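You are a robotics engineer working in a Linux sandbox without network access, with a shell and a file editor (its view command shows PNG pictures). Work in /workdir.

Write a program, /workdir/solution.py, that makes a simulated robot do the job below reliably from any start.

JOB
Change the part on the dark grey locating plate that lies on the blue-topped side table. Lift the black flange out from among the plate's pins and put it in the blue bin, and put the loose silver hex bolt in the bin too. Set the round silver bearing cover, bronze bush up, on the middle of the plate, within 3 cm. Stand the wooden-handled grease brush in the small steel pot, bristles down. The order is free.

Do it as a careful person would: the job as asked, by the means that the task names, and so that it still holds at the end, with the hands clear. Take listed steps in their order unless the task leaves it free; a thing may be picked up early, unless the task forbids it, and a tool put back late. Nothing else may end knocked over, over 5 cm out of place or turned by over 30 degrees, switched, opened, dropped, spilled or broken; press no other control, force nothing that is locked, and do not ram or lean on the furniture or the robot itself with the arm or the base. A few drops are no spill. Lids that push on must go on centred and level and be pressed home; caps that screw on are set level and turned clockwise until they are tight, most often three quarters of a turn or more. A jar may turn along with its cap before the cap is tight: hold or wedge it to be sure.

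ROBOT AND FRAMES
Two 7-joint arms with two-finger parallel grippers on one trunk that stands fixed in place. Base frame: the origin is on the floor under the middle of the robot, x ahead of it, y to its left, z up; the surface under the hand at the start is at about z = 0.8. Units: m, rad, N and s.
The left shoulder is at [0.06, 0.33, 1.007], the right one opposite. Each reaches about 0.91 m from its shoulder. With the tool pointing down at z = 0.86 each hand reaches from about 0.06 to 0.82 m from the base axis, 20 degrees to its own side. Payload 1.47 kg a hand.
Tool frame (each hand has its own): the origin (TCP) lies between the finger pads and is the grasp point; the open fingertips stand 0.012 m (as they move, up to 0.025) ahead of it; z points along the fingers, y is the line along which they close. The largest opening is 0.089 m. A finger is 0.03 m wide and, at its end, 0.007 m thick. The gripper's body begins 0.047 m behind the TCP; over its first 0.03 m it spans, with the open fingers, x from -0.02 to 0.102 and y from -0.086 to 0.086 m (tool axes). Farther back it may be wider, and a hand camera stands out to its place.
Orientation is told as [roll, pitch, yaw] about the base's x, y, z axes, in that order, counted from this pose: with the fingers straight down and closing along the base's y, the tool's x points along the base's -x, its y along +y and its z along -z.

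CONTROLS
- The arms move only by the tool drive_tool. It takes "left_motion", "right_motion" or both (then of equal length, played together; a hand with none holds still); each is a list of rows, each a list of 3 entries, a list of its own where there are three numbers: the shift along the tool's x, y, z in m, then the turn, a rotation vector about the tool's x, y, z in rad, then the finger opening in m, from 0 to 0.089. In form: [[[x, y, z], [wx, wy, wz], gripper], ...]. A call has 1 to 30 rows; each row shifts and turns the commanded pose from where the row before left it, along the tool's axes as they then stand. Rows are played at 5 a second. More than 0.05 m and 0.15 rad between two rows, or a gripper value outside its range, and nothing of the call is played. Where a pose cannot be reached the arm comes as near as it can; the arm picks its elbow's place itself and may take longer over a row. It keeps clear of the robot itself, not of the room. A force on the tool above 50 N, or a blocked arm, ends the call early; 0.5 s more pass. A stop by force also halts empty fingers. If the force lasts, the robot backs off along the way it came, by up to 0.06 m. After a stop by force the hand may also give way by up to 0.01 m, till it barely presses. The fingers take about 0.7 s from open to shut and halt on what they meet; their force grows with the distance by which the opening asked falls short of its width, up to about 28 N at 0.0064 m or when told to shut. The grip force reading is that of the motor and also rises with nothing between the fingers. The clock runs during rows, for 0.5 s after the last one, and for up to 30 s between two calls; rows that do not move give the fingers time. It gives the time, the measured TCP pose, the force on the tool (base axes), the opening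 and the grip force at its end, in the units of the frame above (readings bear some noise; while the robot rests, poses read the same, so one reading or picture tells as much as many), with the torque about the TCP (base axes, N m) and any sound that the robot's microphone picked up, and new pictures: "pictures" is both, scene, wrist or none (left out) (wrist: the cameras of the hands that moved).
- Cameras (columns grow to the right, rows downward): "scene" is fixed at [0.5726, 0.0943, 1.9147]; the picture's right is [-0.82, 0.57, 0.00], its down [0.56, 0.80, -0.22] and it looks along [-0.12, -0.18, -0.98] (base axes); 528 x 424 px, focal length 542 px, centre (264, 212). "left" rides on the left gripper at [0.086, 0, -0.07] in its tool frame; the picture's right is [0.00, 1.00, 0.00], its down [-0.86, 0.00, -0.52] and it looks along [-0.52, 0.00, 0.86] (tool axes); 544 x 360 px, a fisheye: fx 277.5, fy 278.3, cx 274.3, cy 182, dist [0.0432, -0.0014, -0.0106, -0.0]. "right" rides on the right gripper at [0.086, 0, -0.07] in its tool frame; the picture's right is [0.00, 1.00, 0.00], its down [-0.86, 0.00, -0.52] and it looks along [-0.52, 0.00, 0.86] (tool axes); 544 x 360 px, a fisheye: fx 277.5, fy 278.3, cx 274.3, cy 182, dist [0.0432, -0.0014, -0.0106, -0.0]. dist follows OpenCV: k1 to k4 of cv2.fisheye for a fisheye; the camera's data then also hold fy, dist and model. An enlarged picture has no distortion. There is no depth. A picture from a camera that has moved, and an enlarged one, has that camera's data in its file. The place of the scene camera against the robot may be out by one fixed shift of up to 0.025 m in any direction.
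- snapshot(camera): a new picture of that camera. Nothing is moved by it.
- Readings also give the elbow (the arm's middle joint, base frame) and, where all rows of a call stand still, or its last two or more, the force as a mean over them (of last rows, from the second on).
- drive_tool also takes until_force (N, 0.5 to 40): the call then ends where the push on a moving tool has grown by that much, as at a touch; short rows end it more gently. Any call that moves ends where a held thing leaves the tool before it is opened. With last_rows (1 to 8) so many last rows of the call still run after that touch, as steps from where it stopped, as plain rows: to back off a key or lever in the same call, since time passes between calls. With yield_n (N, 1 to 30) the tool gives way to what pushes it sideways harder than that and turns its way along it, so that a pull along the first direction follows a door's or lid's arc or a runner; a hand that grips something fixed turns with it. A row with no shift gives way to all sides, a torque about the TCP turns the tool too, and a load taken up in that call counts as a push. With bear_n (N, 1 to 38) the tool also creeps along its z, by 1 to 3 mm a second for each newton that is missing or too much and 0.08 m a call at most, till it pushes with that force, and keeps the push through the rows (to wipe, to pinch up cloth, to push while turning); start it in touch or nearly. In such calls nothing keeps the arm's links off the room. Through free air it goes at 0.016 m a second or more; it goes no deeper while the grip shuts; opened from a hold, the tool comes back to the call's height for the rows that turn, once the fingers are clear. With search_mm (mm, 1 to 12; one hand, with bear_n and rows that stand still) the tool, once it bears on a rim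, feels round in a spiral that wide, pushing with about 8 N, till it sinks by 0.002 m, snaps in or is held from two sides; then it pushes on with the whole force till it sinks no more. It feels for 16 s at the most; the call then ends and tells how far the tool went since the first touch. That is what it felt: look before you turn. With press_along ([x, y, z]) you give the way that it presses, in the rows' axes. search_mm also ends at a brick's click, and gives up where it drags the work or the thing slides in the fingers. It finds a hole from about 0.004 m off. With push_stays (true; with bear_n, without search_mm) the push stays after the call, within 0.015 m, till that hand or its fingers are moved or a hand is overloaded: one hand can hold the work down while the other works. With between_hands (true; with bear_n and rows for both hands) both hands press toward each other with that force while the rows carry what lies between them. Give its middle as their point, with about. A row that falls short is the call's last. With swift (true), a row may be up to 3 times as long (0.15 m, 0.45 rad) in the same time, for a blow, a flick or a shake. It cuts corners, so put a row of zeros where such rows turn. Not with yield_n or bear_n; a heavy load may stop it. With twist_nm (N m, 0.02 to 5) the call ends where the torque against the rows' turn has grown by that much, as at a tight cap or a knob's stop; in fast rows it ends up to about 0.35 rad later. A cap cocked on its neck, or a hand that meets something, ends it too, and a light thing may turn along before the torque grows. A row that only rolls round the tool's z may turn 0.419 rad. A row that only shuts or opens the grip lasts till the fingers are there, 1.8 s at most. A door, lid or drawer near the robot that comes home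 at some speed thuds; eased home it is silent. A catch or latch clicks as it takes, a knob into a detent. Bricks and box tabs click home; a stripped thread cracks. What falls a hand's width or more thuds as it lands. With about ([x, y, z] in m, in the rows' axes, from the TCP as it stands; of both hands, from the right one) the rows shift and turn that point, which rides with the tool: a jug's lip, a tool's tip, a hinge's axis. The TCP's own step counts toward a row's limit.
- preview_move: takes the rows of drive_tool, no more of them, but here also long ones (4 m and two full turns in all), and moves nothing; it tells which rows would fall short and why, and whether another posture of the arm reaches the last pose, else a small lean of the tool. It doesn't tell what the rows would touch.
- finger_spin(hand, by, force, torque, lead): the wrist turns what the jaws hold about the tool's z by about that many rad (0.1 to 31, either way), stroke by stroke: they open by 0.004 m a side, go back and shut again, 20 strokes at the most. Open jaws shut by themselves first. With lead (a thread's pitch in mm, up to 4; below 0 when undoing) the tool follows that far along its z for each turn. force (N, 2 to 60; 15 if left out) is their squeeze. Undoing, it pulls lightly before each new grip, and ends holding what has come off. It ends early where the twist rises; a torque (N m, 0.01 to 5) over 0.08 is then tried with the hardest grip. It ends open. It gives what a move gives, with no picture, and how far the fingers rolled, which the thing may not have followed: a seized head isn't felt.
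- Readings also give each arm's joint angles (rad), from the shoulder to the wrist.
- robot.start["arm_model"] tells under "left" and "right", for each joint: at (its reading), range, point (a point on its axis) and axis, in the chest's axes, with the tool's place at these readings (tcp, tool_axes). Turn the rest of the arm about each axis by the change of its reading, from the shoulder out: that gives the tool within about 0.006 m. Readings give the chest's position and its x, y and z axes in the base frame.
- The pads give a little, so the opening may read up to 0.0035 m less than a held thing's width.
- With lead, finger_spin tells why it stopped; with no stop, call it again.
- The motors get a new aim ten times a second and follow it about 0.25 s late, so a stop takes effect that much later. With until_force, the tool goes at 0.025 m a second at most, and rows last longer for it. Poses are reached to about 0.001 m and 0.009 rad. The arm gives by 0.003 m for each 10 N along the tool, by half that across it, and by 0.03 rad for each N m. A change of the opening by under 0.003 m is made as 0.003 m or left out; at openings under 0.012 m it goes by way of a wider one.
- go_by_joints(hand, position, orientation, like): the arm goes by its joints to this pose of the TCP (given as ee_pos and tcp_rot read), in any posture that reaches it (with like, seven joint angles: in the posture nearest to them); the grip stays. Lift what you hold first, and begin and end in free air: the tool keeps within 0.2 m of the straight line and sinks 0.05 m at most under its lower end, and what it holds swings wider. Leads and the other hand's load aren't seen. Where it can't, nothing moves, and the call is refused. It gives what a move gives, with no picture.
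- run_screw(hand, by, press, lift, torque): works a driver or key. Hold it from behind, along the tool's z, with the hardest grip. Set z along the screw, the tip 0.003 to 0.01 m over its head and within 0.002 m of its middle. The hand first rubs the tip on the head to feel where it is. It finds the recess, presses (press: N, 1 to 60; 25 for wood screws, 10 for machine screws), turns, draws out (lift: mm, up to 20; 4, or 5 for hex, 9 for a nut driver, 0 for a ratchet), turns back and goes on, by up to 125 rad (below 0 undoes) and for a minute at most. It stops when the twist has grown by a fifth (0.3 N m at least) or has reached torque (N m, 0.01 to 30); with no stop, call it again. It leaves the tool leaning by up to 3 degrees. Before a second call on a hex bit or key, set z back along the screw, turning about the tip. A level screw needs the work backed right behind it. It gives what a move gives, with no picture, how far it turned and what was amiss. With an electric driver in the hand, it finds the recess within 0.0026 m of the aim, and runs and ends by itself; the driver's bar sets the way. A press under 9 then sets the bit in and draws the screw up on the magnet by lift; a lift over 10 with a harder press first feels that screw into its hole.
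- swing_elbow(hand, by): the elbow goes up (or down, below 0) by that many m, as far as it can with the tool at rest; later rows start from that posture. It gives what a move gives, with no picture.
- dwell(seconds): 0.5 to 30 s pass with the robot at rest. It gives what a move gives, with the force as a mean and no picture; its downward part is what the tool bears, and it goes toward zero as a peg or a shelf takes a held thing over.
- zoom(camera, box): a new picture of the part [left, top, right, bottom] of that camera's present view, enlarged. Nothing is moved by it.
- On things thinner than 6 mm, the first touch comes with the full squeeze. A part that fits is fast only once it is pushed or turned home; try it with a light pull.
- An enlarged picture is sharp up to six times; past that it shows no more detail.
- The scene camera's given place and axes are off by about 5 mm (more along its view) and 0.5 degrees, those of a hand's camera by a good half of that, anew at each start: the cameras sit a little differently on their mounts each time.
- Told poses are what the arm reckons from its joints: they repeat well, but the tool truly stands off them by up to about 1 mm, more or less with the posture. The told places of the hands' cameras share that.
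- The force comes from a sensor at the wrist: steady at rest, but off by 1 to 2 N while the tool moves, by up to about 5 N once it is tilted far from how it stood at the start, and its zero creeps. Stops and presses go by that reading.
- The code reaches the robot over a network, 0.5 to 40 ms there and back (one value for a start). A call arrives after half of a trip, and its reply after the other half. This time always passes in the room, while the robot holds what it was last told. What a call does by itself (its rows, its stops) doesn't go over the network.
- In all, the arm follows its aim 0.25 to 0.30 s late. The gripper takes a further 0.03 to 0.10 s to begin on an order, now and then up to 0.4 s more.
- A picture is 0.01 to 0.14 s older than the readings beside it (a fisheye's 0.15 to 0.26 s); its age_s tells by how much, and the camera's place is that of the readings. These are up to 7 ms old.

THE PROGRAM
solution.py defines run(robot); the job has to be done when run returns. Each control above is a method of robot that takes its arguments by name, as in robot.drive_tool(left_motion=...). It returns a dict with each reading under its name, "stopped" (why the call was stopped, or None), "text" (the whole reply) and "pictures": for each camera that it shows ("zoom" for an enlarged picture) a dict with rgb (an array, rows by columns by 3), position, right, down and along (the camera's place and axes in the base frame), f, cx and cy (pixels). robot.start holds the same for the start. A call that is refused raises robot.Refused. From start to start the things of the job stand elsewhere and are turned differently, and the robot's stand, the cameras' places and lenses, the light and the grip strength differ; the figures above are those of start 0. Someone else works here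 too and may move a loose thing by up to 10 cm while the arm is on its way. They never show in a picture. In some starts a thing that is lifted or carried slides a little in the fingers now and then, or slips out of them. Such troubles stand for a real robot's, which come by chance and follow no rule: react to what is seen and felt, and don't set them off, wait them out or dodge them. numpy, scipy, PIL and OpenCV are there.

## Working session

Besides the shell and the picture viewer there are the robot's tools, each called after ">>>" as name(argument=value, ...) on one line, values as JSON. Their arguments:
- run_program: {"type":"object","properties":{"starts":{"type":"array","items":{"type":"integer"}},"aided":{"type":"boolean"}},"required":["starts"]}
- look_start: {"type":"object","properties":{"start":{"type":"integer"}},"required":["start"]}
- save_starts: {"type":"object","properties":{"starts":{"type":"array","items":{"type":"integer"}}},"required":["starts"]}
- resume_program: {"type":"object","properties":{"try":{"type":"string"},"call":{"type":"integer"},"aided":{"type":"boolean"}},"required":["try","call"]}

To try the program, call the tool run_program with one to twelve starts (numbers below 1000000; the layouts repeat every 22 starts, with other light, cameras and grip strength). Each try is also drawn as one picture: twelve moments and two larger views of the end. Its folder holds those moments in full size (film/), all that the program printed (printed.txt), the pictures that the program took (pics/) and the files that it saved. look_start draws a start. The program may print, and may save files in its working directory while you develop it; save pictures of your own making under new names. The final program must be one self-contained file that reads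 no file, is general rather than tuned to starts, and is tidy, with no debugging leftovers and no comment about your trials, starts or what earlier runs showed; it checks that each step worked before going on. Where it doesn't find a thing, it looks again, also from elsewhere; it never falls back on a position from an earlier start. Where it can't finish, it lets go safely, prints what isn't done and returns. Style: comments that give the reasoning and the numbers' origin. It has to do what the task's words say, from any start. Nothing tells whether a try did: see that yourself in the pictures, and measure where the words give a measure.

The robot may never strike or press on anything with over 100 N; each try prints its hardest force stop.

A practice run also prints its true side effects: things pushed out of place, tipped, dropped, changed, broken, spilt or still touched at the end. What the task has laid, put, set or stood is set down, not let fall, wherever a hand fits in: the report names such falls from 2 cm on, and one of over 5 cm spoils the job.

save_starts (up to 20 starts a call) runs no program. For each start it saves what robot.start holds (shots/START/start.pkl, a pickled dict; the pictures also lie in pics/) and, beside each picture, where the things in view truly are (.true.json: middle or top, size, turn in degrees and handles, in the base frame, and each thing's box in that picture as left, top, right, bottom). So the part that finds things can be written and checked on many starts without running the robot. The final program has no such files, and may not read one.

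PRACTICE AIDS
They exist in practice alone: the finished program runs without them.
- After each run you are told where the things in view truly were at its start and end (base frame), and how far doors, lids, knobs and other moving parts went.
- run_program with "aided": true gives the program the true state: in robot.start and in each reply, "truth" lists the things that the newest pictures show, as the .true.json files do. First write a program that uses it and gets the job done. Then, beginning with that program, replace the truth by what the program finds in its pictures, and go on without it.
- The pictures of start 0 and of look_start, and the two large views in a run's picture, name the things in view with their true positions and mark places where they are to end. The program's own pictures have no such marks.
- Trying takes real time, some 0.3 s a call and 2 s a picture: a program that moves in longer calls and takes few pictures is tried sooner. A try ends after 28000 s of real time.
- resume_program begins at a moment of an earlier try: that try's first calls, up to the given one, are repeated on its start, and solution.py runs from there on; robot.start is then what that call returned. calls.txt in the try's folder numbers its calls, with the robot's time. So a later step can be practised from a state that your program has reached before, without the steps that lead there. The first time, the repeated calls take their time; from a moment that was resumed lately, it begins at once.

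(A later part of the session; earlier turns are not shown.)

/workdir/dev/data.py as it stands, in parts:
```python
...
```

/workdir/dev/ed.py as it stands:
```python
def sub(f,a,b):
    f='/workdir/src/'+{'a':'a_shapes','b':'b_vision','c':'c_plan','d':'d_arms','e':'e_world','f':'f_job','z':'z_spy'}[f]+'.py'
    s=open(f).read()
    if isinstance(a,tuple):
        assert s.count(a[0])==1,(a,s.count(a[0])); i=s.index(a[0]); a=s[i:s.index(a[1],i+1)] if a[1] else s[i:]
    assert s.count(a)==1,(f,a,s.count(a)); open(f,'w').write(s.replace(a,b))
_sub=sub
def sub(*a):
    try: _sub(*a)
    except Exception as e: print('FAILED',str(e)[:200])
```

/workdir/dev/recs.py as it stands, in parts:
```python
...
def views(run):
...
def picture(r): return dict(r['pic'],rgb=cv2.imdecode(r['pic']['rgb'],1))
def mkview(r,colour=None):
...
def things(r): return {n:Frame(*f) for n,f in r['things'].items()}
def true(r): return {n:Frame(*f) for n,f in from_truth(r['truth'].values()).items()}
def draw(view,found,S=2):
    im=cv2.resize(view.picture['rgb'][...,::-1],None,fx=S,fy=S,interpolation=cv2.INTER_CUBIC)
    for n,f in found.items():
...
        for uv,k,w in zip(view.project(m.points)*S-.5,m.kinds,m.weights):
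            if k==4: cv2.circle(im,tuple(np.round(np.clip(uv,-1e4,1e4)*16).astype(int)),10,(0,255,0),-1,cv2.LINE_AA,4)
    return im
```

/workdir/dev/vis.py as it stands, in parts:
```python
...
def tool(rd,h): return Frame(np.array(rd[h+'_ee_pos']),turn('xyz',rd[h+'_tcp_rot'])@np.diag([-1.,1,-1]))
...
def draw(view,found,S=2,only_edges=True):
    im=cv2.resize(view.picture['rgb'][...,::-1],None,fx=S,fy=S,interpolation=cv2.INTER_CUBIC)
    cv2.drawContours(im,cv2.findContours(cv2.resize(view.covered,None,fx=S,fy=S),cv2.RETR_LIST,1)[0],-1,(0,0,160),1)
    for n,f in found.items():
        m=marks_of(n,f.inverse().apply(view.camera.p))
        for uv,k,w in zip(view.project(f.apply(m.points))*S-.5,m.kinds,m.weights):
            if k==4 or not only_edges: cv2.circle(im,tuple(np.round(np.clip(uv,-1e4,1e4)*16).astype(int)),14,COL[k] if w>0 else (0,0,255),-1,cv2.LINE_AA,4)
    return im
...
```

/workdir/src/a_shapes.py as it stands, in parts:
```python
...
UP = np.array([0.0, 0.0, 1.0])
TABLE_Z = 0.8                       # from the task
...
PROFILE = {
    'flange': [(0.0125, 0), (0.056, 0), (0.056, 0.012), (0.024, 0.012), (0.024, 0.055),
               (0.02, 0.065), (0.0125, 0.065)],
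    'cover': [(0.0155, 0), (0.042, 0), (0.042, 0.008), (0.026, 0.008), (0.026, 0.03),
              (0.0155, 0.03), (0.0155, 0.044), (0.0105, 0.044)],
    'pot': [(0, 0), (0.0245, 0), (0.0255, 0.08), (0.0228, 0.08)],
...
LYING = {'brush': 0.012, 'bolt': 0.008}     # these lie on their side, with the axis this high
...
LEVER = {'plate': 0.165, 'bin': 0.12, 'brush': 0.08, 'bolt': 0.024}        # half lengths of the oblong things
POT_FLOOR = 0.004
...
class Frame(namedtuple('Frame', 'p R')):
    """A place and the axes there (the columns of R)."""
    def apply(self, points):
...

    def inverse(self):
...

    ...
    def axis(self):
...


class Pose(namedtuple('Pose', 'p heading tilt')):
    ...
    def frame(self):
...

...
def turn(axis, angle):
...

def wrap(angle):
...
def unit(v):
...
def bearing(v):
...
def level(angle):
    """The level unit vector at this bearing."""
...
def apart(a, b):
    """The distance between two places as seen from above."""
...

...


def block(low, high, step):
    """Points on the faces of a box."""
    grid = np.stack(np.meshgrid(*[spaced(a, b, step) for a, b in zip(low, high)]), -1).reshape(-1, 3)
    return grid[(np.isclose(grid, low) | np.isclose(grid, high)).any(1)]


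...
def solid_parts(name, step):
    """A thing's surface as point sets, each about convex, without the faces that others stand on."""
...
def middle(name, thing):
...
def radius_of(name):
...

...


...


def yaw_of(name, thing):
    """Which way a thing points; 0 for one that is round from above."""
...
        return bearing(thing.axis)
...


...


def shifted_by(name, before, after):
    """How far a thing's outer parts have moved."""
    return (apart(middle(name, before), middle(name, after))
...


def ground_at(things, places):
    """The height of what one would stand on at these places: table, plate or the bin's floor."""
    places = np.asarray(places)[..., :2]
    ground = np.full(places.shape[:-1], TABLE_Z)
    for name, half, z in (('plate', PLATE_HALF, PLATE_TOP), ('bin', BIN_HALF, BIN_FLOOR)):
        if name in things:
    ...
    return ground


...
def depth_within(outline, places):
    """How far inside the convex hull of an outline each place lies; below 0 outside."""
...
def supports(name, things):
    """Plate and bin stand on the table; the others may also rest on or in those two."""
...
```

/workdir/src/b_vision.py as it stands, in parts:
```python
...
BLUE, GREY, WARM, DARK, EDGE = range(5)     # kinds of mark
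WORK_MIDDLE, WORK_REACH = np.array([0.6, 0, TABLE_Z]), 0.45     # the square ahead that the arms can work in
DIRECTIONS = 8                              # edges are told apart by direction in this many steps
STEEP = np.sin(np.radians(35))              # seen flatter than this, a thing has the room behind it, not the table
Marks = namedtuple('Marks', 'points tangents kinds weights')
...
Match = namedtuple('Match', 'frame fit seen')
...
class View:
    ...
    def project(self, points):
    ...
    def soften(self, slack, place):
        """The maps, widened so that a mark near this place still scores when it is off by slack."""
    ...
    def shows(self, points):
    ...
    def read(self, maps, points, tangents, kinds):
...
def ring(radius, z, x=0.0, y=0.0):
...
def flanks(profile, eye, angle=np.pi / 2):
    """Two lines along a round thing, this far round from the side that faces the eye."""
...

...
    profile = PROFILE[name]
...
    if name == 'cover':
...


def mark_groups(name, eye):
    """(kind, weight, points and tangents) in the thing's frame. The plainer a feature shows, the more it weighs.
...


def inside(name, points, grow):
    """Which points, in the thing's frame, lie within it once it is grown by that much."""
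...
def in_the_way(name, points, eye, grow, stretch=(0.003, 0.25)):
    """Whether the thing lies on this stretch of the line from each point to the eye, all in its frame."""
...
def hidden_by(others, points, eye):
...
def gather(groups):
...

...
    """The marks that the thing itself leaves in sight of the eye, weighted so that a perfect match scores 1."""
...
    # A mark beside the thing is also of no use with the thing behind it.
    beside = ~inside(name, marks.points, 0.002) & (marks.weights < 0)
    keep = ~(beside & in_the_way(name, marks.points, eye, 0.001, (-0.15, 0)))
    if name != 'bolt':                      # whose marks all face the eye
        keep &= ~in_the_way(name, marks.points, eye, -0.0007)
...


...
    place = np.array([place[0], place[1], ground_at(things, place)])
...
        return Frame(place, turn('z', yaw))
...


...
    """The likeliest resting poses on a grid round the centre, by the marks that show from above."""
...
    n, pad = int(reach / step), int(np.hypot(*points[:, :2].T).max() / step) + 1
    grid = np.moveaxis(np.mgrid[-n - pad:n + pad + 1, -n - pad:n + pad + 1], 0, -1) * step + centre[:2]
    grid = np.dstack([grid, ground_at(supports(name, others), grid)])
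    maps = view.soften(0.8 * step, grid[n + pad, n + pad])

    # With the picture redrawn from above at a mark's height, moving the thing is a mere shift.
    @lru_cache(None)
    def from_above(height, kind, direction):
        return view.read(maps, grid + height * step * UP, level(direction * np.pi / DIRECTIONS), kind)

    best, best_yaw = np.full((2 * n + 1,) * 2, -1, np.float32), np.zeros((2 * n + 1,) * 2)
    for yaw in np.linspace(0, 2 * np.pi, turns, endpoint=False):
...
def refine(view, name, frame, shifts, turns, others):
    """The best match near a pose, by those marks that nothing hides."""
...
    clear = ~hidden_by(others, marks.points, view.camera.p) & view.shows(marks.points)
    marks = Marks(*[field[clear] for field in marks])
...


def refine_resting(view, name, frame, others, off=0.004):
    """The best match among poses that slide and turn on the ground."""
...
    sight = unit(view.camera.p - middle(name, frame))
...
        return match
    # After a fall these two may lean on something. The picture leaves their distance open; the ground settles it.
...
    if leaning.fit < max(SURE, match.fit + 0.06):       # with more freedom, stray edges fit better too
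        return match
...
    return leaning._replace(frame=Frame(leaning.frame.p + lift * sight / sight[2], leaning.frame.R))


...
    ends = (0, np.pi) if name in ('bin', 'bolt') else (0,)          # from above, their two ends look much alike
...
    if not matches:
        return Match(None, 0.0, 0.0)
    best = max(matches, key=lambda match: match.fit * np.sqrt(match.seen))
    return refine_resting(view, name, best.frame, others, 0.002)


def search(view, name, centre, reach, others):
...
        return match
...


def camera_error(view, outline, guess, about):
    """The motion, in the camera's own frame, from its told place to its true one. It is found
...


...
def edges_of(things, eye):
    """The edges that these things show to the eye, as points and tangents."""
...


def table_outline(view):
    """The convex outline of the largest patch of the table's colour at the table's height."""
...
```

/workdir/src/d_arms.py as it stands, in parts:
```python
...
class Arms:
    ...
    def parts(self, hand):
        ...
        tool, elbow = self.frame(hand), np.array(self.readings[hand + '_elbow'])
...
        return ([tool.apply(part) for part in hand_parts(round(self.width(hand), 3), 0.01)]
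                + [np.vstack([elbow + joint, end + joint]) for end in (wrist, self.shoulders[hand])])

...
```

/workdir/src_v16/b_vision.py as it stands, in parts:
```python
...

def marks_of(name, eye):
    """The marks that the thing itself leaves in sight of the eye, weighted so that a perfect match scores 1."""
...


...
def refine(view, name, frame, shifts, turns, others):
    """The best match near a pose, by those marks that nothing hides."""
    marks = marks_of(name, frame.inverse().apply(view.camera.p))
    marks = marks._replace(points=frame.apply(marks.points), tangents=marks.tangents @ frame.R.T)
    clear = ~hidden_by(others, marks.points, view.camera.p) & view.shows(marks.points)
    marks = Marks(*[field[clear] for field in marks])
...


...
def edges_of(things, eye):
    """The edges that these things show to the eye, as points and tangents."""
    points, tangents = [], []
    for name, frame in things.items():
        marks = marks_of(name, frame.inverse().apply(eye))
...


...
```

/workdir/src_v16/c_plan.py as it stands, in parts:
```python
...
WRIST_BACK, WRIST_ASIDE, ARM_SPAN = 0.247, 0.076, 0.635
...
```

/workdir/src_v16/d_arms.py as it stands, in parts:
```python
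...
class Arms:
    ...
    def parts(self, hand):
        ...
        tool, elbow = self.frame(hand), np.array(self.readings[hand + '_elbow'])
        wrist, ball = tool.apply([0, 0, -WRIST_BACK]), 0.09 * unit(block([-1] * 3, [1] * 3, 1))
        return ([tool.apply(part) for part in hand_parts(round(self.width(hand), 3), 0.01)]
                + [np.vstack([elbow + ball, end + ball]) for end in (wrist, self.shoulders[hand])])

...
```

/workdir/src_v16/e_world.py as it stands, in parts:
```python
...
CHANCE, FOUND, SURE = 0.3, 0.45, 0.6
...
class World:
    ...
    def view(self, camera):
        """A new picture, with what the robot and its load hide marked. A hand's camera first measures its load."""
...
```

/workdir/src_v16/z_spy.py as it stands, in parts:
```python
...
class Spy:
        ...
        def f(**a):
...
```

```bash
cd /workdir && rm -rf src_v16 && cp -r src src_v16 && cd dev && python - <<'P'
from ed import sub
# ---- shapes
sub('a',"""LEVER = {""","""# A toppled flange or cover rests on its two outer edges, which puts its axis this far from upright.
ON_SIDE = {'flange': 2.17, 'cover': 2.21}
LEVER = {""")
sub('a',("def yaw_of(name, thing):","def ground_at("),'''def lean_of(thing):
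    return np.arccos(min(thing.axis[2], 1))


def toppled(name, thing):
    """Whether a flange or cover leans by more than closing fingers would set right."""
    return name in ON_SIDE and lean_of(thing) > 0.45


def yaw_of(name, thing):
    """Which way a thing points; 0 for one that is round from above."""
    if name in LYING or toppled(name, thing):
        return bearing(thing.axis)
    return 0.0 if name in PROFILE else bearing(thing.R[:, 0])


def lever_of(name, thing):
    """How far a thing's outline moves for each rad that it turns on the ground."""
    return radius_of(name) if toppled(name, thing) else LEVER.get(name, 0)


def shifted_by(name, before, after):
    """How far a thing's outer parts have moved."""
    return (apart(middle(name, before), middle(name, after))
            + lever_of(name, after) * abs(wrap(yaw_of(name, after) - yaw_of(name, before))))


''')
sub('a','''def block(low, high, step):''','''def ball(radius):
    return radius * unit(block([-1] * 3, [1] * 3, 0.25))


def block(low, high, step):''')
sub('d',"""        wrist, ball = tool.apply([0, 0, -WRIST_BACK]), 0.09 * unit(block([-1] * 3, [1] * 3, 1))
""","""        wrist, joint = tool.apply([0, 0, -WRIST_BACK]), ball(0.09)
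""")
sub('d',"[elbow + ball, end + ball]","[elbow + joint, end + joint]")
# ---- vision
sub('b','''def mark_groups(name, eye):''','''def side_marks(name, eye):
    """A flange or cover that shows its side or its underside: all its edges, and its dark body or its bronze bush."""
    profile = PROFILE[name]
    edges = [(EDGE, 2, flanks(profile[3:5], eye))] + [(EDGE, 50 * r, ring(r, z)) for r, z in profile[1:-1]]
    if name == 'cover':
        return edges + [(WARM, 2, flanks(profile[5:7], eye, 0.4)), (WARM, -2, flanks(profile[3:5], eye, 0.4))]
    return edges + [(DARK, 2, ring(0.047, 0)), (DARK, 2, ring(0.047, 0.012)), (DARK, -2, ring(0.066, 0.006)),
                    (DARK, 1, flanks(profile[3:5], eye, 0.8)), (DARK, -1, flanks([(0.032, 0.02), (0.032, 0.06)], eye))]


def mark_groups(name, eye):''')
sub('b',("def marks_of(name, eye):","    best, best_yaw = "),'''def marks_of(name, thing, eye):
    """The marks that the thing itself leaves in sight of the eye, weighted so that a perfect match scores 1."""
    eye = thing.inverse().apply(eye)
    from_side = toppled(name, thing) or (name in ON_SIDE and eye[2] < 0)
    marks = gather((side_marks if from_side else mark_groups)(name, eye))
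    # A mark beside the thing is also of no use with the thing behind it.
    beside = ~inside(name, marks.points, 0.002) & (marks.weights < 0)
    keep = ~(beside & in_the_way(name, marks.points, eye, 0.001, (-0.15, 0)))
    if name != 'bolt':                      # whose marks all face the eye
        keep &= ~in_the_way(name, marks.points, eye, -0.0007)
    points, tangents, kinds, weights = [field[keep] for field in marks]
    return Marks(thing.apply(points), tangents @ thing.R.T, kinds, weights / max(weights.clip(0).sum(), 1e-9))


def resting(name, place, yaw, things, lean):
    """The thing as it stands, leans or lies at this place on the table, on the plate or in the bin."""
    place = np.array([place[0], place[1], ground_at(things, place)])
    if not lean:
        return Frame(place, turn('z', yaw))
    height = LYING.get(name, max(r * np.sin(lean) - z * np.cos(lean) for r, z in PROFILE[name]))
    foot = place + height * UP - PROFILE[name][-1][1] / 2 * np.sin(lean) * level(yaw)
    return Frame(foot, turn('z', yaw + np.pi) @ turn('y', -lean))


def sweep(view, name, centre, reach, others, lean):
    """The likeliest resting poses on a grid round the centre, by the marks that show from above."""
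    model = resting(name, (0, 0), 0.0, {}, lean)
    lever = lever_of(name, model)
    step = max(round(lever / 20, 3), 0.002)                     # about a fortieth of its length
    turns = 1 if not lever else 36 if lever < 0.03 else 72      # each moves its ends by about two steps
    marks = marks_of(name, model, 100 * UP)
    points, tangents = marks.points - TABLE_Z * UP, marks.tangents
    n, pad = int(reach / step), int(np.hypot(*points[:, :2].T).max() / step) + 1
    grid = np.moveaxis(np.mgrid[-n - pad:n + pad + 1, -n - pad:n + pad + 1], 0, -1) * step + centre[:2]
    grid = np.dstack([grid, ground_at(supports(name, others), grid)])
    maps = view.soften(0.8 * step, grid[n + pad, n + pad])

    # With the picture redrawn from above at a mark's height, moving the thing is a mere shift.
    @lru_cache(None)
    def from_above(height, kind, direction):
        return view.read(maps, grid + height * step * UP, level(direction * np.pi / DIRECTIONS), kind)

''')
sub('b',"""    marks = marks_of(name, frame.inverse().apply(view.camera.p))
    marks = marks._replace(points=frame.apply(marks.points), tangents=marks.tangents @ frame.R.T)
""","""    marks = marks_of(name, frame, view.camera.p)
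""")
sub('b',("def refine_resting(","def camera_error("),'''def refine_resting(view, name, frame, others, off=0.004):
    """The best match among poses that slide and turn on the ground."""
    slides, lever = off * np.eye(3)[:2], lever_of(name, frame)
    match = refine(view, name, frame, slides, [off / lever * UP] if lever else [], others)
    sight = unit(view.camera.p - middle(name, frame))
    if name not in ON_SIDE or match.seen < 0.7 or sight[2] < STEEP:
        return match
    # After a fall these two may lean on something. The picture leaves their distance open; the ground settles it.
    leaning = refine(view, name, match.frame, 0.006 * np.eye(3), 0.15 * match.frame.R.T[:2], others)
    if leaning.fit < max(SURE, match.fit + 0.06):       # with more freedom, stray edges fit better too
        return match
    body = leaning.frame.apply(np.vstack(solid_parts(name, 0.003)))
    lift = (ground_at(others, body) - body[:, 2]).max()
    return leaning._replace(frame=Frame(leaning.frame.p + lift * sight / sight[2], leaning.frame.R))


def search_leaning(view, name, centre, reach, others, lean):
    """The best match within reach of the centre among poses that lean by about this much."""
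    ends = (0, np.pi) if name in ('bin', 'bolt') else (0,)          # from above, their two ends look much alike
    matches = [refine_resting(view, name, resting(name, place, yaw + end, supports(name, others), lean), others)
               for place, yaw in sweep(view, name, centre, reach, others, lean)[:5] for end in ends]
    if not matches:
        return Match(None, 0.0, 0.0)
    best = max(matches, key=lambda match: match.fit * np.sqrt(match.seen))
    return refine_resting(view, name, best.frame, others, 0.002)


def search(view, name, centre, reach, others):
    """The best match within reach of the centre. A flange or cover that is not plainly
    upright may have toppled, all the way or half way; for that the match has to be good."""
    match = search_leaning(view, name, centre, reach, others, np.pi / 2 if name in LYING else 0)
    if name not in ON_SIDE or match.fit > SURE:
        return match
    fallen = [search_leaning(view, name, centre, reach, others, share * ON_SIDE[name]) for share in (1, 0.5, 0.3)]
    good = [rival for rival in fallen if rival.seen > 0.5 and rival.fit > max(SURE, match.fit + 0.15)]
    return max(good, key=lambda rival: rival.fit, default=match)


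''')
sub('b',("    points, tangents = [], []\n    for name, frame in things.items():","def table_outline"),'''    marks = Marks(*map(np.concatenate, zip(*[marks_of(name, frame, eye) for name, frame in things.items()])))
    return marks.points[marks.kinds == EDGE], marks.tangents[marks.kinds == EDGE]


''')
s=open('recs.py').read()
s=s.replace("m=marks_of(n,f.inverse().apply(view.camera.p))","m=marks_of(n,f,view.camera.p)").replace("view.project(f.apply(m.points))","view.project(m.points)")
open('recs.py','w').write(s)
P
cat > t_top.py <<'P'
from recs import *
import time
ims=[]
for a in sys.argv[1:]:
    run,name,lo,hi=a.split(':')
    for r in views(run):
        if not int(lo)<=r['n']<=int(hi): continue
        v=mkview(r); c=np.array(r['truth'][name]['centre']); T={n:f for n,f in true(r).items() if n in(('plate','bin','flange') if name=='cover' else ('plate','bin'))}
        if not v.shows(c): continue
        t0=time.time(); cen,reach=(WORK_MIDDLE,WORK_REACH) if r['cam']=='scene' else (v.camera.p,.3)
        M=[search_leaning(v,name,cen,reach,T,s*ON_SIDE[name]) for s in(0,1,.5,.3)]
        print(run,r['n'],r['cam'],' | '.join('%.2f/%.2f t%.0f e%.0f'%(m.fit,m.seen,np.degrees(lean_of(m.frame)),1000*np.linalg.norm(m.frame.apply([0,0,.015 if name=='cover' else .0325])-c)) if m.frame else '-' for m in M),'%.1fs'%(time.time()-t0))
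        m=max(M,key=lambda m:m.fit*m.seen**.5)
        u,w=(2*v.project(c)).astype(int); im=np.pad(draw(v,{name:m.frame}),((300,300),(300,300),(0,0)))[w+170:w+430,u+170:u+430]; ims.append(im)
ims=ims[:15]
while len(ims)%5: ims.append(ims[0]*0)
cv2.imwrite('../view/g.png',np.vstack([np.hstack(ims[i:i+5]) for i in range(0,len(ims),5)]))
P
python t_top.py 016_start120:flange:60:76 014_start126:flange:35:48 015_start137:cover:100:105 015_start137:cover:127:132
```

```text
016_start120 65 scene 0.31/0.77 t0 e286 | 0.59/0.87 t124 e1 | 0.43/0.92 t62 e34 | 0.40/0.90 t37 e29 7.7s
016_start120 67 left 0.30/0.92 t0 e390 | 0.65/0.70 t124 e2 | 0.42/0.68 t62 e164 | 0.43/0.73 t37 e40 5.5s
016_start120 69 left 0.32/0.94 t0 e347 | 0.68/0.71 t124 e2 | 0.43/0.70 t62 e55 | 0.42/0.78 t37 e31 5.8s
016_start120 71 left 0.25/0.95 t0 e397 | 0.64/0.40 t124 e3 | 0.36/0.43 t62 e36 | 0.24/0.88 t37 e291 5.4s
016_start120 75 right 0.24/1.00 t0 e143 | 0.46/0.90 t124 e1 | 0.35/0.95 t62 e145 | 0.36/0.92 t37 e149 5.6s
014_start126 37 scene 0.31/0.98 t0 e47 | 0.61/0.92 t124 e52 | 0.69/0.95 t56 e2 | 0.68/0.95 t56 e2 8.2s
014_start126 43 left 0.28/0.91 t0 e149 | 0.38/0.78 t124 e53 | 0.62/0.92 t58 e3 | 0.43/0.92 t37 e7 5.6s
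015_start137 104 scene 0.38/0.97 t0 e263 | 0.61/0.98 t127 e1 | 0.41/1.00 t63 e300 | 0.39/1.00 t38 e265 13.4s
015_start137 128 left 0.32/0.91 t0 e269 | 0.52/0.76 t127 e2 | 0.36/1.00 t63 e238 | 0.36/1.00 t38 e300 9.2s
015_start137 131 left 0.29/1.00 t0 e293 | 0.62/0.88 t127 e1 | 0.37/1.00 t63 e333 | 0.36/1.00 t38 e302 9.2s
```

View /workdir/view/g.png

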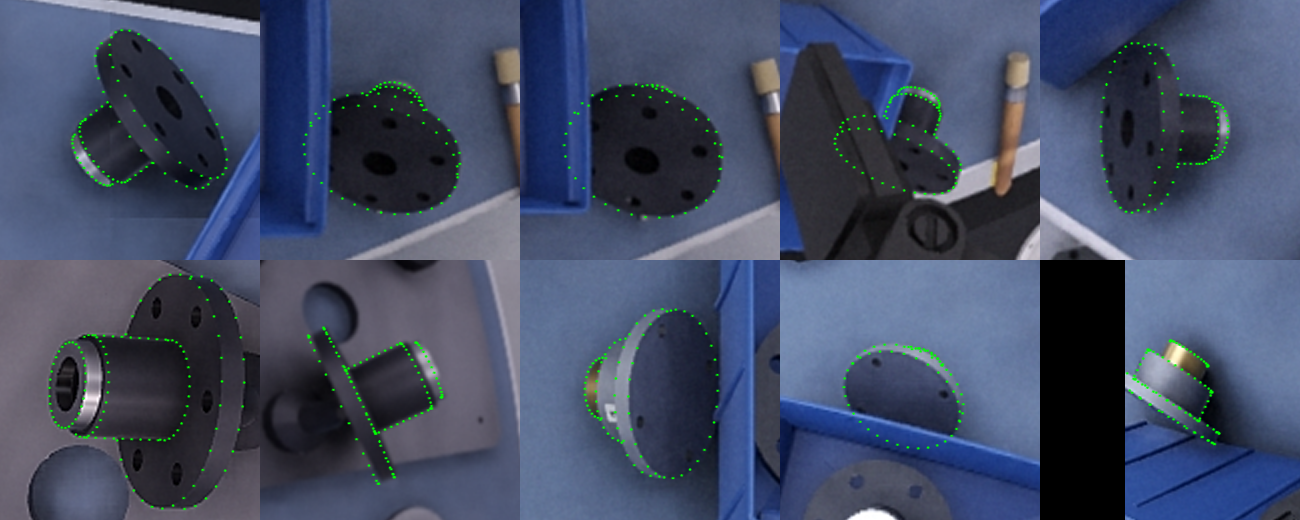

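```bash
cd /workdir/dev && cat > t_top2.py <<'P'
from recs import *
ims=[]
for a in sys.argv[1:]:
    run,name,n,share=a.split(':')
    r=[r for r in views(run) if r['n']==int(n)][0]
    v=mkview(r); c=np.array(r['truth'][name]['centre']); T={n:f for n,f in true(r).items() if n in(('plate','bin','flange') if name=='cover' else ('plate','bin'))}
    m=search_leaning(v,name,c,.03,T,float(share)*ON_SIDE[name]); k=marks_of(name,m.frame,v.camera.p)
    s=v.read(v.soften(.0008,c),k.points,k.tangents,k.kinds); ok=~hidden_by(T,k.points,v.camera.p)&v.shows(k.points)
    S=4; im=cv2.resize(v.picture['rgb'][...,::-1],None,fx=S,fy=S,interpolation=cv2.INTER_CUBIC); im=(255*(im/255.)**.6).astype(np.uint8)
    for uv,kk,w,x in zip(v.project(k.points[ok])*S,k.kinds[ok],k.weights[ok],s[ok]):
        g=float(x if w>0 else 1-x); cv2.circle(im,tuple(uv.astype(int).tolist()),2 if kk==4 else 4,(0,255*g,255*(1-g)),-1 if kk==4 else 1)
    u,w=(S*v.project(c)).astype(int); ims.append(np.pad(im,((300,300),(300,300),(0,0)))[w+70:w+530,u+70:u+530]); print(a,round(m.fit,2))
while len(ims)%3: ims.append(ims[0]*0)
cv2.imwrite('../view/g.png',np.vstack([np.hstack(ims[i:i+3]) for i in range(0,len(ims),3)]))
P
python t_top2.py 016_start120:flange:65:1 016_start120:flange:75:1 014_start126:flange:37:.5 014_start126:flange:43:.5 015_start137:cover:104:1 015_start137:cover:128:1
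```

```text
016_start120:flange:65:1 0.59
016_start120:flange:75:1 0.46
014_start126:flange:37:.5 0.69
014_start126:flange:43:.5 0.61
015_start137:cover:104:1 0.61
015_start137:cover:128:1 0.52
```

View /workdir/view/g.png

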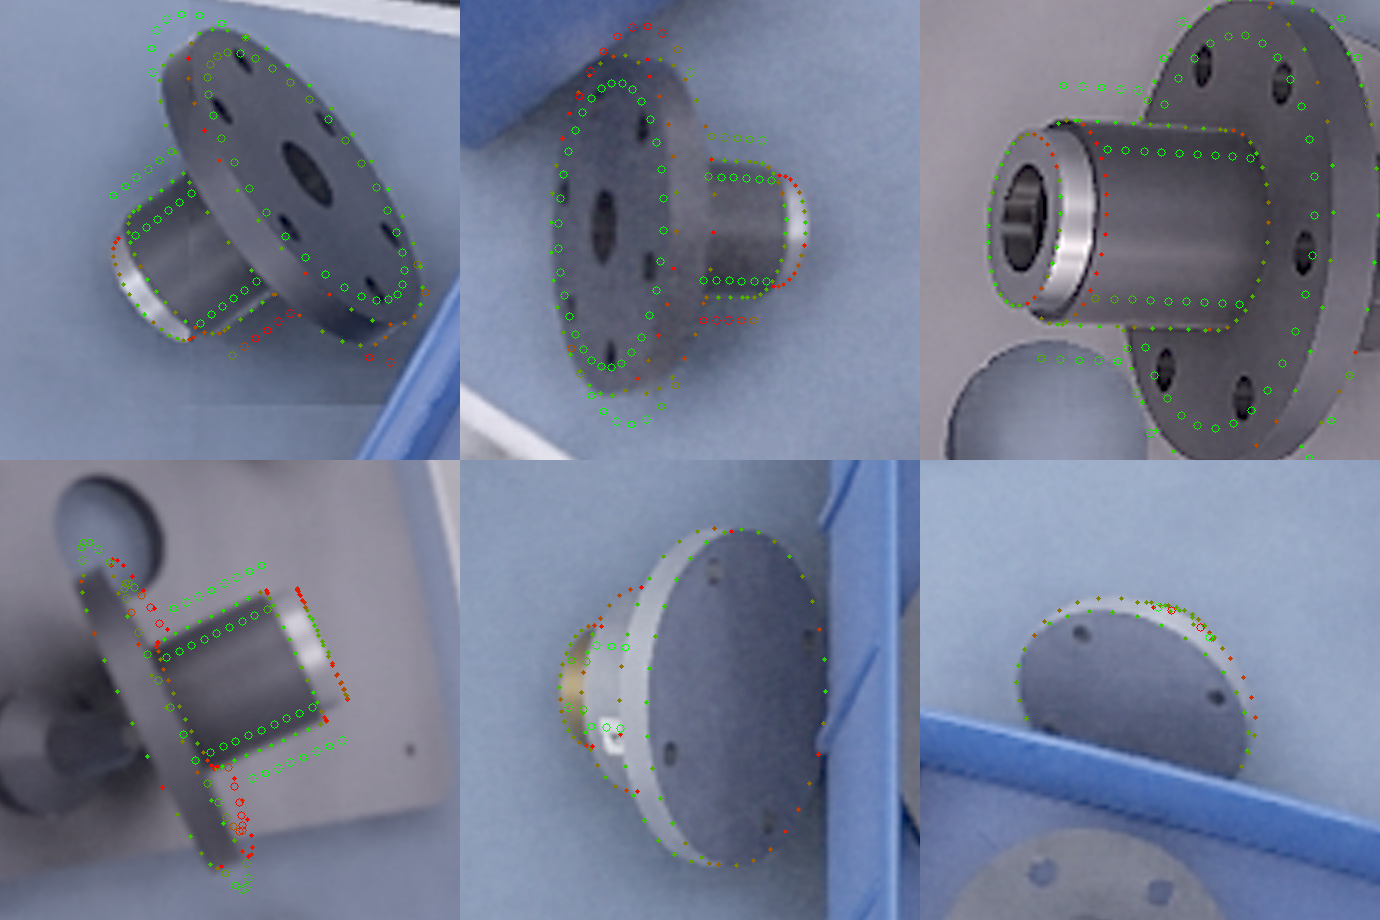

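```bash
cd /workdir/dev && python - <<'P'
from ed import sub
sub('a',"(0.024, 0.055),\n","(0.024, 0.057),\n")
sub('b',("def side_marks(name, eye):","def mark_groups"),'''def side_marks(name, eye):
    """A flange or cover that shows its side or its underside: its edges, and its dark body or its bronze bush."""
    profile = PROFILE[name]
    edges = [(EDGE, 2, ring(*profile[1])), (EDGE, 2, ring(*profile[2])),
             (EDGE, 2, flanks(profile[3:5], eye)), (EDGE, 1, ring(*profile[4]))]
    if name == 'cover':
        return edges + [(EDGE, 1, flanks(profile[5:7], eye)), (EDGE, 1, ring(*profile[6])),
                        (WARM, 3, flanks(profile[5:7], eye, 0.4)), (WARM, -3, flanks(profile[3:5], eye, 0.4))]
    return edges + [(EDGE, 1, ring(*profile[0])), (EDGE, 1, ring(*profile[-1])),
                    (DARK, 2, ring(0.047, 0)), (DARK, 2, ring(0.047, 0.012)), (DARK, -4, ring(0.07, 0.006)),
                    (DARK, 2, flanks(profile[3:5], eye, 0.8)), (DARK, -2, flanks([(0.038, 0.02), (0.038, 0.06)], eye))]


''')
P
python t_top.py 016_start120:flange:60:76 014_start126:flange:35:48 015_start137:cover:100:105 015_start137:cover:127:132
cat > t_top3.py <<'P'
from recs import *
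rng=np.random.default_rng(int(sys.argv[1]))
runs=[d for d in sorted(os.listdir('../runs')) if d[:3] in('015','016') and d not in('015_start137','016_start120')]
for run in rng.permutation(runs)[:12]:
    R=[r for r in views(run)[2:] if not r['load']]
    for i in rng.permutation(len(R))[:3]:
        r=R[i]; v=mkview(r)
        for name in('flange','cover'):
            c=np.array(r['truth'][name]['centre']); T={n:f for n,f in true(r).items() if n in(('plate','bin','flange') if name=='cover' else ('plate','bin'))}
            cen,reach=(WORK_MIDDLE,.35) if r['cam']=='scene' else (v.camera.p,.25)
            M=[search_leaning(v,name,cen,reach,T,s*ON_SIDE[name]) for s in(0,1,.5)]
            def near(m): 
                p=middle(name,m.frame); return min(r['truth'],key=lambda n:apart(p,r['truth'][n]['centre']))[:3]+('' if depth_within(r['table'],p)>-.03 else ' OFF')
            if max(m.fit*(m.seen>.5) for m in M[1:])>.42: print(run,r['n'],r['cam'],name,' | '.join('%.2f/%.2f t%.0f %s'%(m.fit,m.seen,np.degrees(lean_of(m.frame)),near(m)) if m.frame else '-' for m in M),flush=True)
P
(OMP_NUM_THREADS=1 timeout 500 python t_top3.py 1 > /tmp/a.txt &  OMP_NUM_THREADS=1 timeout 500 python t_top3.py 2 > /tmp/b.txt; wait; cat /tmp/a.txt /tmp/b.txt)
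```

```text
016_start120 65 scene 0.31/0.77 t0 e286 | 0.58/1.00 t124 e1 | 0.47/1.00 t62 e34 | 0.48/0.95 t37 e30 8.2s
016_start120 67 left 0.30/0.92 t0 e390 | 0.68/0.80 t124 e1 | 0.51/0.78 t62 e48 | 0.49/0.80 t37 e27 5.9s
016_start120 69 left 0.32/0.94 t0 e347 | 0.69/0.78 t124 e2 | 0.50/0.78 t62 e53 | 0.50/0.80 t37 e44 5.8s
016_start120 71 left 0.25/0.95 t0 e397 | 0.25/1.00 t124 e437 | 0.29/0.99 t62 e288 | 0.29/0.95 t37 e291 6.3s
016_start120 75 right 0.24/1.00 t0 e143 | 0.33/0.92 t124 e243 | 0.35/1.00 t62 e30 | 0.39/1.00 t37 e36 6.5s
014_start126 37 scene 0.31/0.98 t0 e47 | 0.59/0.93 t124 e52 | 0.73/1.00 t57 e2 | 0.72/1.00 t56 e1 7.9s
014_start126 43 left 0.28/0.91 t0 e149 | 0.40/0.96 t124 e39 | 0.65/0.87 t62 e2 | 0.45/0.98 t37 e6 5.9s
015_start137 104 scene 0.38/0.97 t0 e263 | 0.62/0.97 t127 e1 | 0.48/1.00 t63 e305 | 0.44/1.00 t38 e314 13.4s
015_start137 128 left 0.32/0.91 t0 e269 | 0.33/1.00 t127 e284 | 0.42/1.00 t63 e289 | 0.38/1.00 t38 e310 9.0s
015_start137 131 left 0.29/1.00 t0 e293 | 0.65/0.90 t127 e1 | 0.43/1.00 t63 e306 | 0.42/1.00 t38 e333 8.8s
015_start129 220 left cover 0.21/0.63 t0 bru OFF | 0.70/0.56 t127 bru | 0.63/0.95 t86 bru
015_start129 218 left cover 0.25/0.99 t0 bru | 0.59/0.64 t127 bru | 0.43/0.96 t63 bru
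015_start129 109 right cover 0.71/0.90 t0 cov | 0.42/1.00 t127 bru | 0.45/1.00 t63 cov
016_start110 134 right cover 0.79/0.94 t0 cov | 0.69/1.00 t141 cov | 0.54/0.95 t36 cov
016_start110 71 scene cover 0.85/1.00 t0 cov | 0.77/1.00 t154 cov | 0.86/0.94 t0 cov
016_start70 38 scene cover 0.83/1.00 t0 cov | 0.38/0.97 t127 bru | 0.80/1.00 t6 cov
016_start70 119 left cover 0.52/0.86 t0 bru | 0.48/0.84 t127 bru | 0.36/0.64 t63 bol
016_start70 222 scene cover 0.84/1.00 t0 pla | 0.36/0.96 t127 pla | 0.84/0.96 t1 pla
016_start128 167 left cover 0.28/1.00 t0 bru | 0.48/0.79 t127 bru | 0.48/0.90 t63 bru
016_start128 169 left cover 0.37/0.42 t0 bru OFF | 0.70/0.48 t127 bru OFF | 0.46/1.00 t63 bru
015_start140 48 left cover 0.33/0.89 t0 bru | 0.41/1.00 t127 bru | 0.46/1.00 t63 bru
015_start140 50 left cover 0.42/1.00 t45 bru | 0.45/0.76 t127 bru | 0.47/0.87 t63 bru
015_start140 150 left flange 0.37/0.66 t0 bru | 0.58/0.50 t124 bru OFF | 0.39/0.50 t62 bru
015_start140 150 left cover 0.27/1.00 t0 bru | 0.73/0.56 t127 bru | 0.72/0.90 t84 bru
016_start111 142 scene cover 0.86/1.00 t0 cov | 0.39/1.00 t127 bru | 0.87/1.00 t1 cov
016_start111 45 scene cover 0.83/1.00 t0 cov | 0.44/0.97 t127 bru | 0.84/1.00 t1 cov
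016_start111 122 right flange 0.55/0.72 t0 cov | 0.42/0.96 t124 cov | 0.28/0.67 t62 cov
016_start111 122 right cover 0.84/0.85 t0 cov | 0.57/0.56 t127 cov | 0.49/0.95 t63 cov
016_start77 219 left cover 0.27/1.00 t0 bru | 0.60/0.70 t127 bru OFF | 0.48/0.99 t63 bru
016_start77 52 left flange 0.75/0.72 t0 fla | 0.41/0.56 t124 fla | 0.46/0.63 t53 fla
016_start77 52 left cover 0.26/0.75 t0 bru | 0.39/1.00 t127 cov | 0.44/0.86 t63 bru
016_start77 48 left cover 0.72/0.89 t0 cov | 0.46/1.00 t127 cov | 0.46/1.00 t63 cov
016_start137 132 right cover 0.77/0.82 t0 cov | 0.51/0.69 t127 cov | 0.55/0.65 t62 cov
016_start137 128 right cover 0.79/1.00 t0 cov | 0.37/1.00 t127 cov OFF | 0.49/1.00 t63 cov
016_start137 152 scene cover 0.85/1.00 t0 cov | 0.41/1.00 t127 bru | 0.47/1.00 t63 bru
016_start131 97 scene cover 0.85/0.97 t0 cov | 0.65/1.00 t127 cov | 0.64/1.00 t29 cov
016_start131 160 right cover 0.79/0.95 t0 cov | 0.71/1.00 t144 cov | 0.66/0.93 t24 cov
016_start131 140 right flange 0.24/0.92 t0 cov OFF | 0.44/0.59 t124 cov OFF | 0.42/0.53 t62 cov OFF
016_start131 140 right cover 0.78/0.95 t0 cov | 0.26/1.00 t139 cov | 0.58/0.94 t47 cov
015_start132 50 right cover 0.73/0.89 t0 cov | 0.62/0.52 t127 bru | 0.45/1.00 t63 cov
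015_start132 86 scene cover 0.85/1.00 t0 cov | 0.40/1.00 t127 bru | 0.84/0.91 t0 cov
015_start143 48 left cover 0.73/0.89 t0 cov | 0.47/1.00 t127 cov | 0.45/1.00 t63 cov
015_start143 120 right flange 0.21/1.00 t0 bru | 0.24/0.76 t124 bol | 0.46/0.52 t62 bol
015_start143 120 right cover 0.35/0.88 t0 bru | 0.46/0.63 t127 bru | 0.44/0.80 t63 bru
015_start143 156 right flange 0.41/0.79 t0 cov | 0.44/0.65 t124 bru | 0.42/0.56 t62 bru
015_start143 156 right cover 0.79/0.82 t0 cov | 0.43/0.85 t127 bru | 0.58/0.96 t63 cov
015_start135 82 scene cover 0.84/1.00 t0 cov | 0.44/1.00 t127 bru OFF | 0.83/0.93 t0 cov
015_start135 85 left flange 0.79/0.76 t0 fla | 0.28/0.98 t124 bol | 0.49/0.56 t62 bol OFF
015_start135 85 left cover 0.30/0.91 t0 bru | 0.47/1.00 t127 bru | 0.46/1.00 t63 bru
016_start70 152 right cover 0.78/1.00 t0 cov | 0.48/0.72 t127 cov | 0.50/0.85 t63 cov
016_start70 21 right cover 0.24/0.89 t0 fla | 0.44/0.90 t127 fla | 0.38/1.00 t63 fla
016_start128 92 left cover 0.50/0.84 t0 bru | 0.46/0.76 t127 bru | 0.25/0.39 t63 bol
016_start128 167 left cover 0.28/1.00 t0 bru | 0.48/0.79 t127 bru | 0.48/0.90 t63 bru
016_start137 90 scene cover 0.81/0.97 t0 cov | 0.62/1.00 t121 cov | 0.63/1.00 t41 cov
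016_start137 125 scene flange 0.77/0.96 t0 fla | 0.36/0.73 t124 fla | 0.42/0.90 t62 fla
016_start137 125 scene cover 0.82/0.97 t0 cov | 0.60/1.00 t122 cov | 0.62/1.00 t42 cov
016_start137 183 scene cover 0.85/1.00 t0 cov | 0.38/1.00 t127 pla | 0.48/1.00 t63 bru
016_start111 18 scene cover 0.84/1.00 t0 cov | 0.39/1.00 t127 cov | 0.84/1.00 t0 cov
016_start111 120 right cover 0.81/1.00 t0 cov | 0.51/0.68 t127 cov | 0.57/0.87 t36 cov
016_start121 25 right flange 0.63/0.67 t0 fla | 0.23/0.73 t124 fla | 0.43/0.62 t62 fla
016_start121 83 left cover 0.76/0.89 t0 cov | 0.45/1.00 t127 bru | 0.52/0.90 t63 cov
016_start121 145 scene cover 0.79/0.93 t0 cov | 0.48/1.00 t127 cov | 0.51/1.00 t63 cov
015_start140 48 left cover 0.33/0.89 t0 bru | 0.41/1.00 t127 bru | 0.46/1.00 t63 bru
015_start140 150 left flange 0.37/0.66 t0 bru | 0.58/0.50 t124 bru OFF | 0.39/0.50 t62 bru
015_start140 150 left cover 0.27/1.00 t0 bru | 0.73/0.56 t127 bru | 0.72/0.90 t84 bru
015_start140 18 scene cover 0.85/1.00 t0 cov | 0.48/0.97 t127 bru OFF | 0.84/0.93 t0 cov
015_start139 21 right cover 0.18/0.18 t0 fla | 0.42/1.00 t127 fla | 0.48/0.76 t63 fla
015_start139 102 right cover 0.77/0.84 t0 cov | 0.52/0.70 t127 cov | 0.55/0.99 t63 cov
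016_start127 123 right cover 0.83/1.00 t0 cov | 0.42/1.00 t127 bru | 0.50/1.00 t63 cov
016_start127 127 right cover 0.79/0.83 t0 cov | 0.52/0.75 t127 cov | 0.56/0.98 t63 cov
016_start127 151 left cover 0.28/1.00 t0 bru | 0.52/0.93 t127 bru OFF | 0.47/1.00 t63 bru
016_start110 54 scene cover 0.85/1.00 t0 cov | 0.81/1.00 t157 cov | 0.63/1.00 t26 cov
016_start110 126 right cover 0.81/1.00 t0 cov | 0.72/1.00 t153 cov | 0.45/1.00 t63 cov
016_start131 142 right cover 0.77/0.84 t0 cov | 0.52/0.69 t127 cov | 0.57/0.96 t63 cov
016_start131 160 right cover 0.79/0.95 t0 cov | 0.71/1.00 t144 cov | 0.66/0.93 t24 cov
016_start131 198 scene cover 0.86/1.00 t0 cov | 0.67/1.00 t153 cov | 0.85/0.93 t1 cov
015_start132 86 scene cover 0.85/1.00 t0 cov | 0.40/1.00 t127 bru | 0.84/0.91 t0 cov
015_start132 21 right cover 0.29/0.61 t0 fla OFF | 0.42/0.78 t127 fla OFF | 0.39/0.97 t63 fla
015_start143 118 right cover 0.51/0.75 t0 cov | 0.47/1.00 t127 bru | 0.45/1.00 t63 bru
015_start143 116 right cover 0.74/0.90 t0 cov | 0.45/1.00 t127 bru | 0.44/1.00 t63 cov
015_start143 120 right flange 0.21/1.00 t0 bru | 0.24/0.76 t124 bol | 0.46/0.52 t62 bol
015_start143 120 right cover 0.35/0.88 t0 bru | 0.46/0.63 t127 bru | 0.44/0.80 t63 bru
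```

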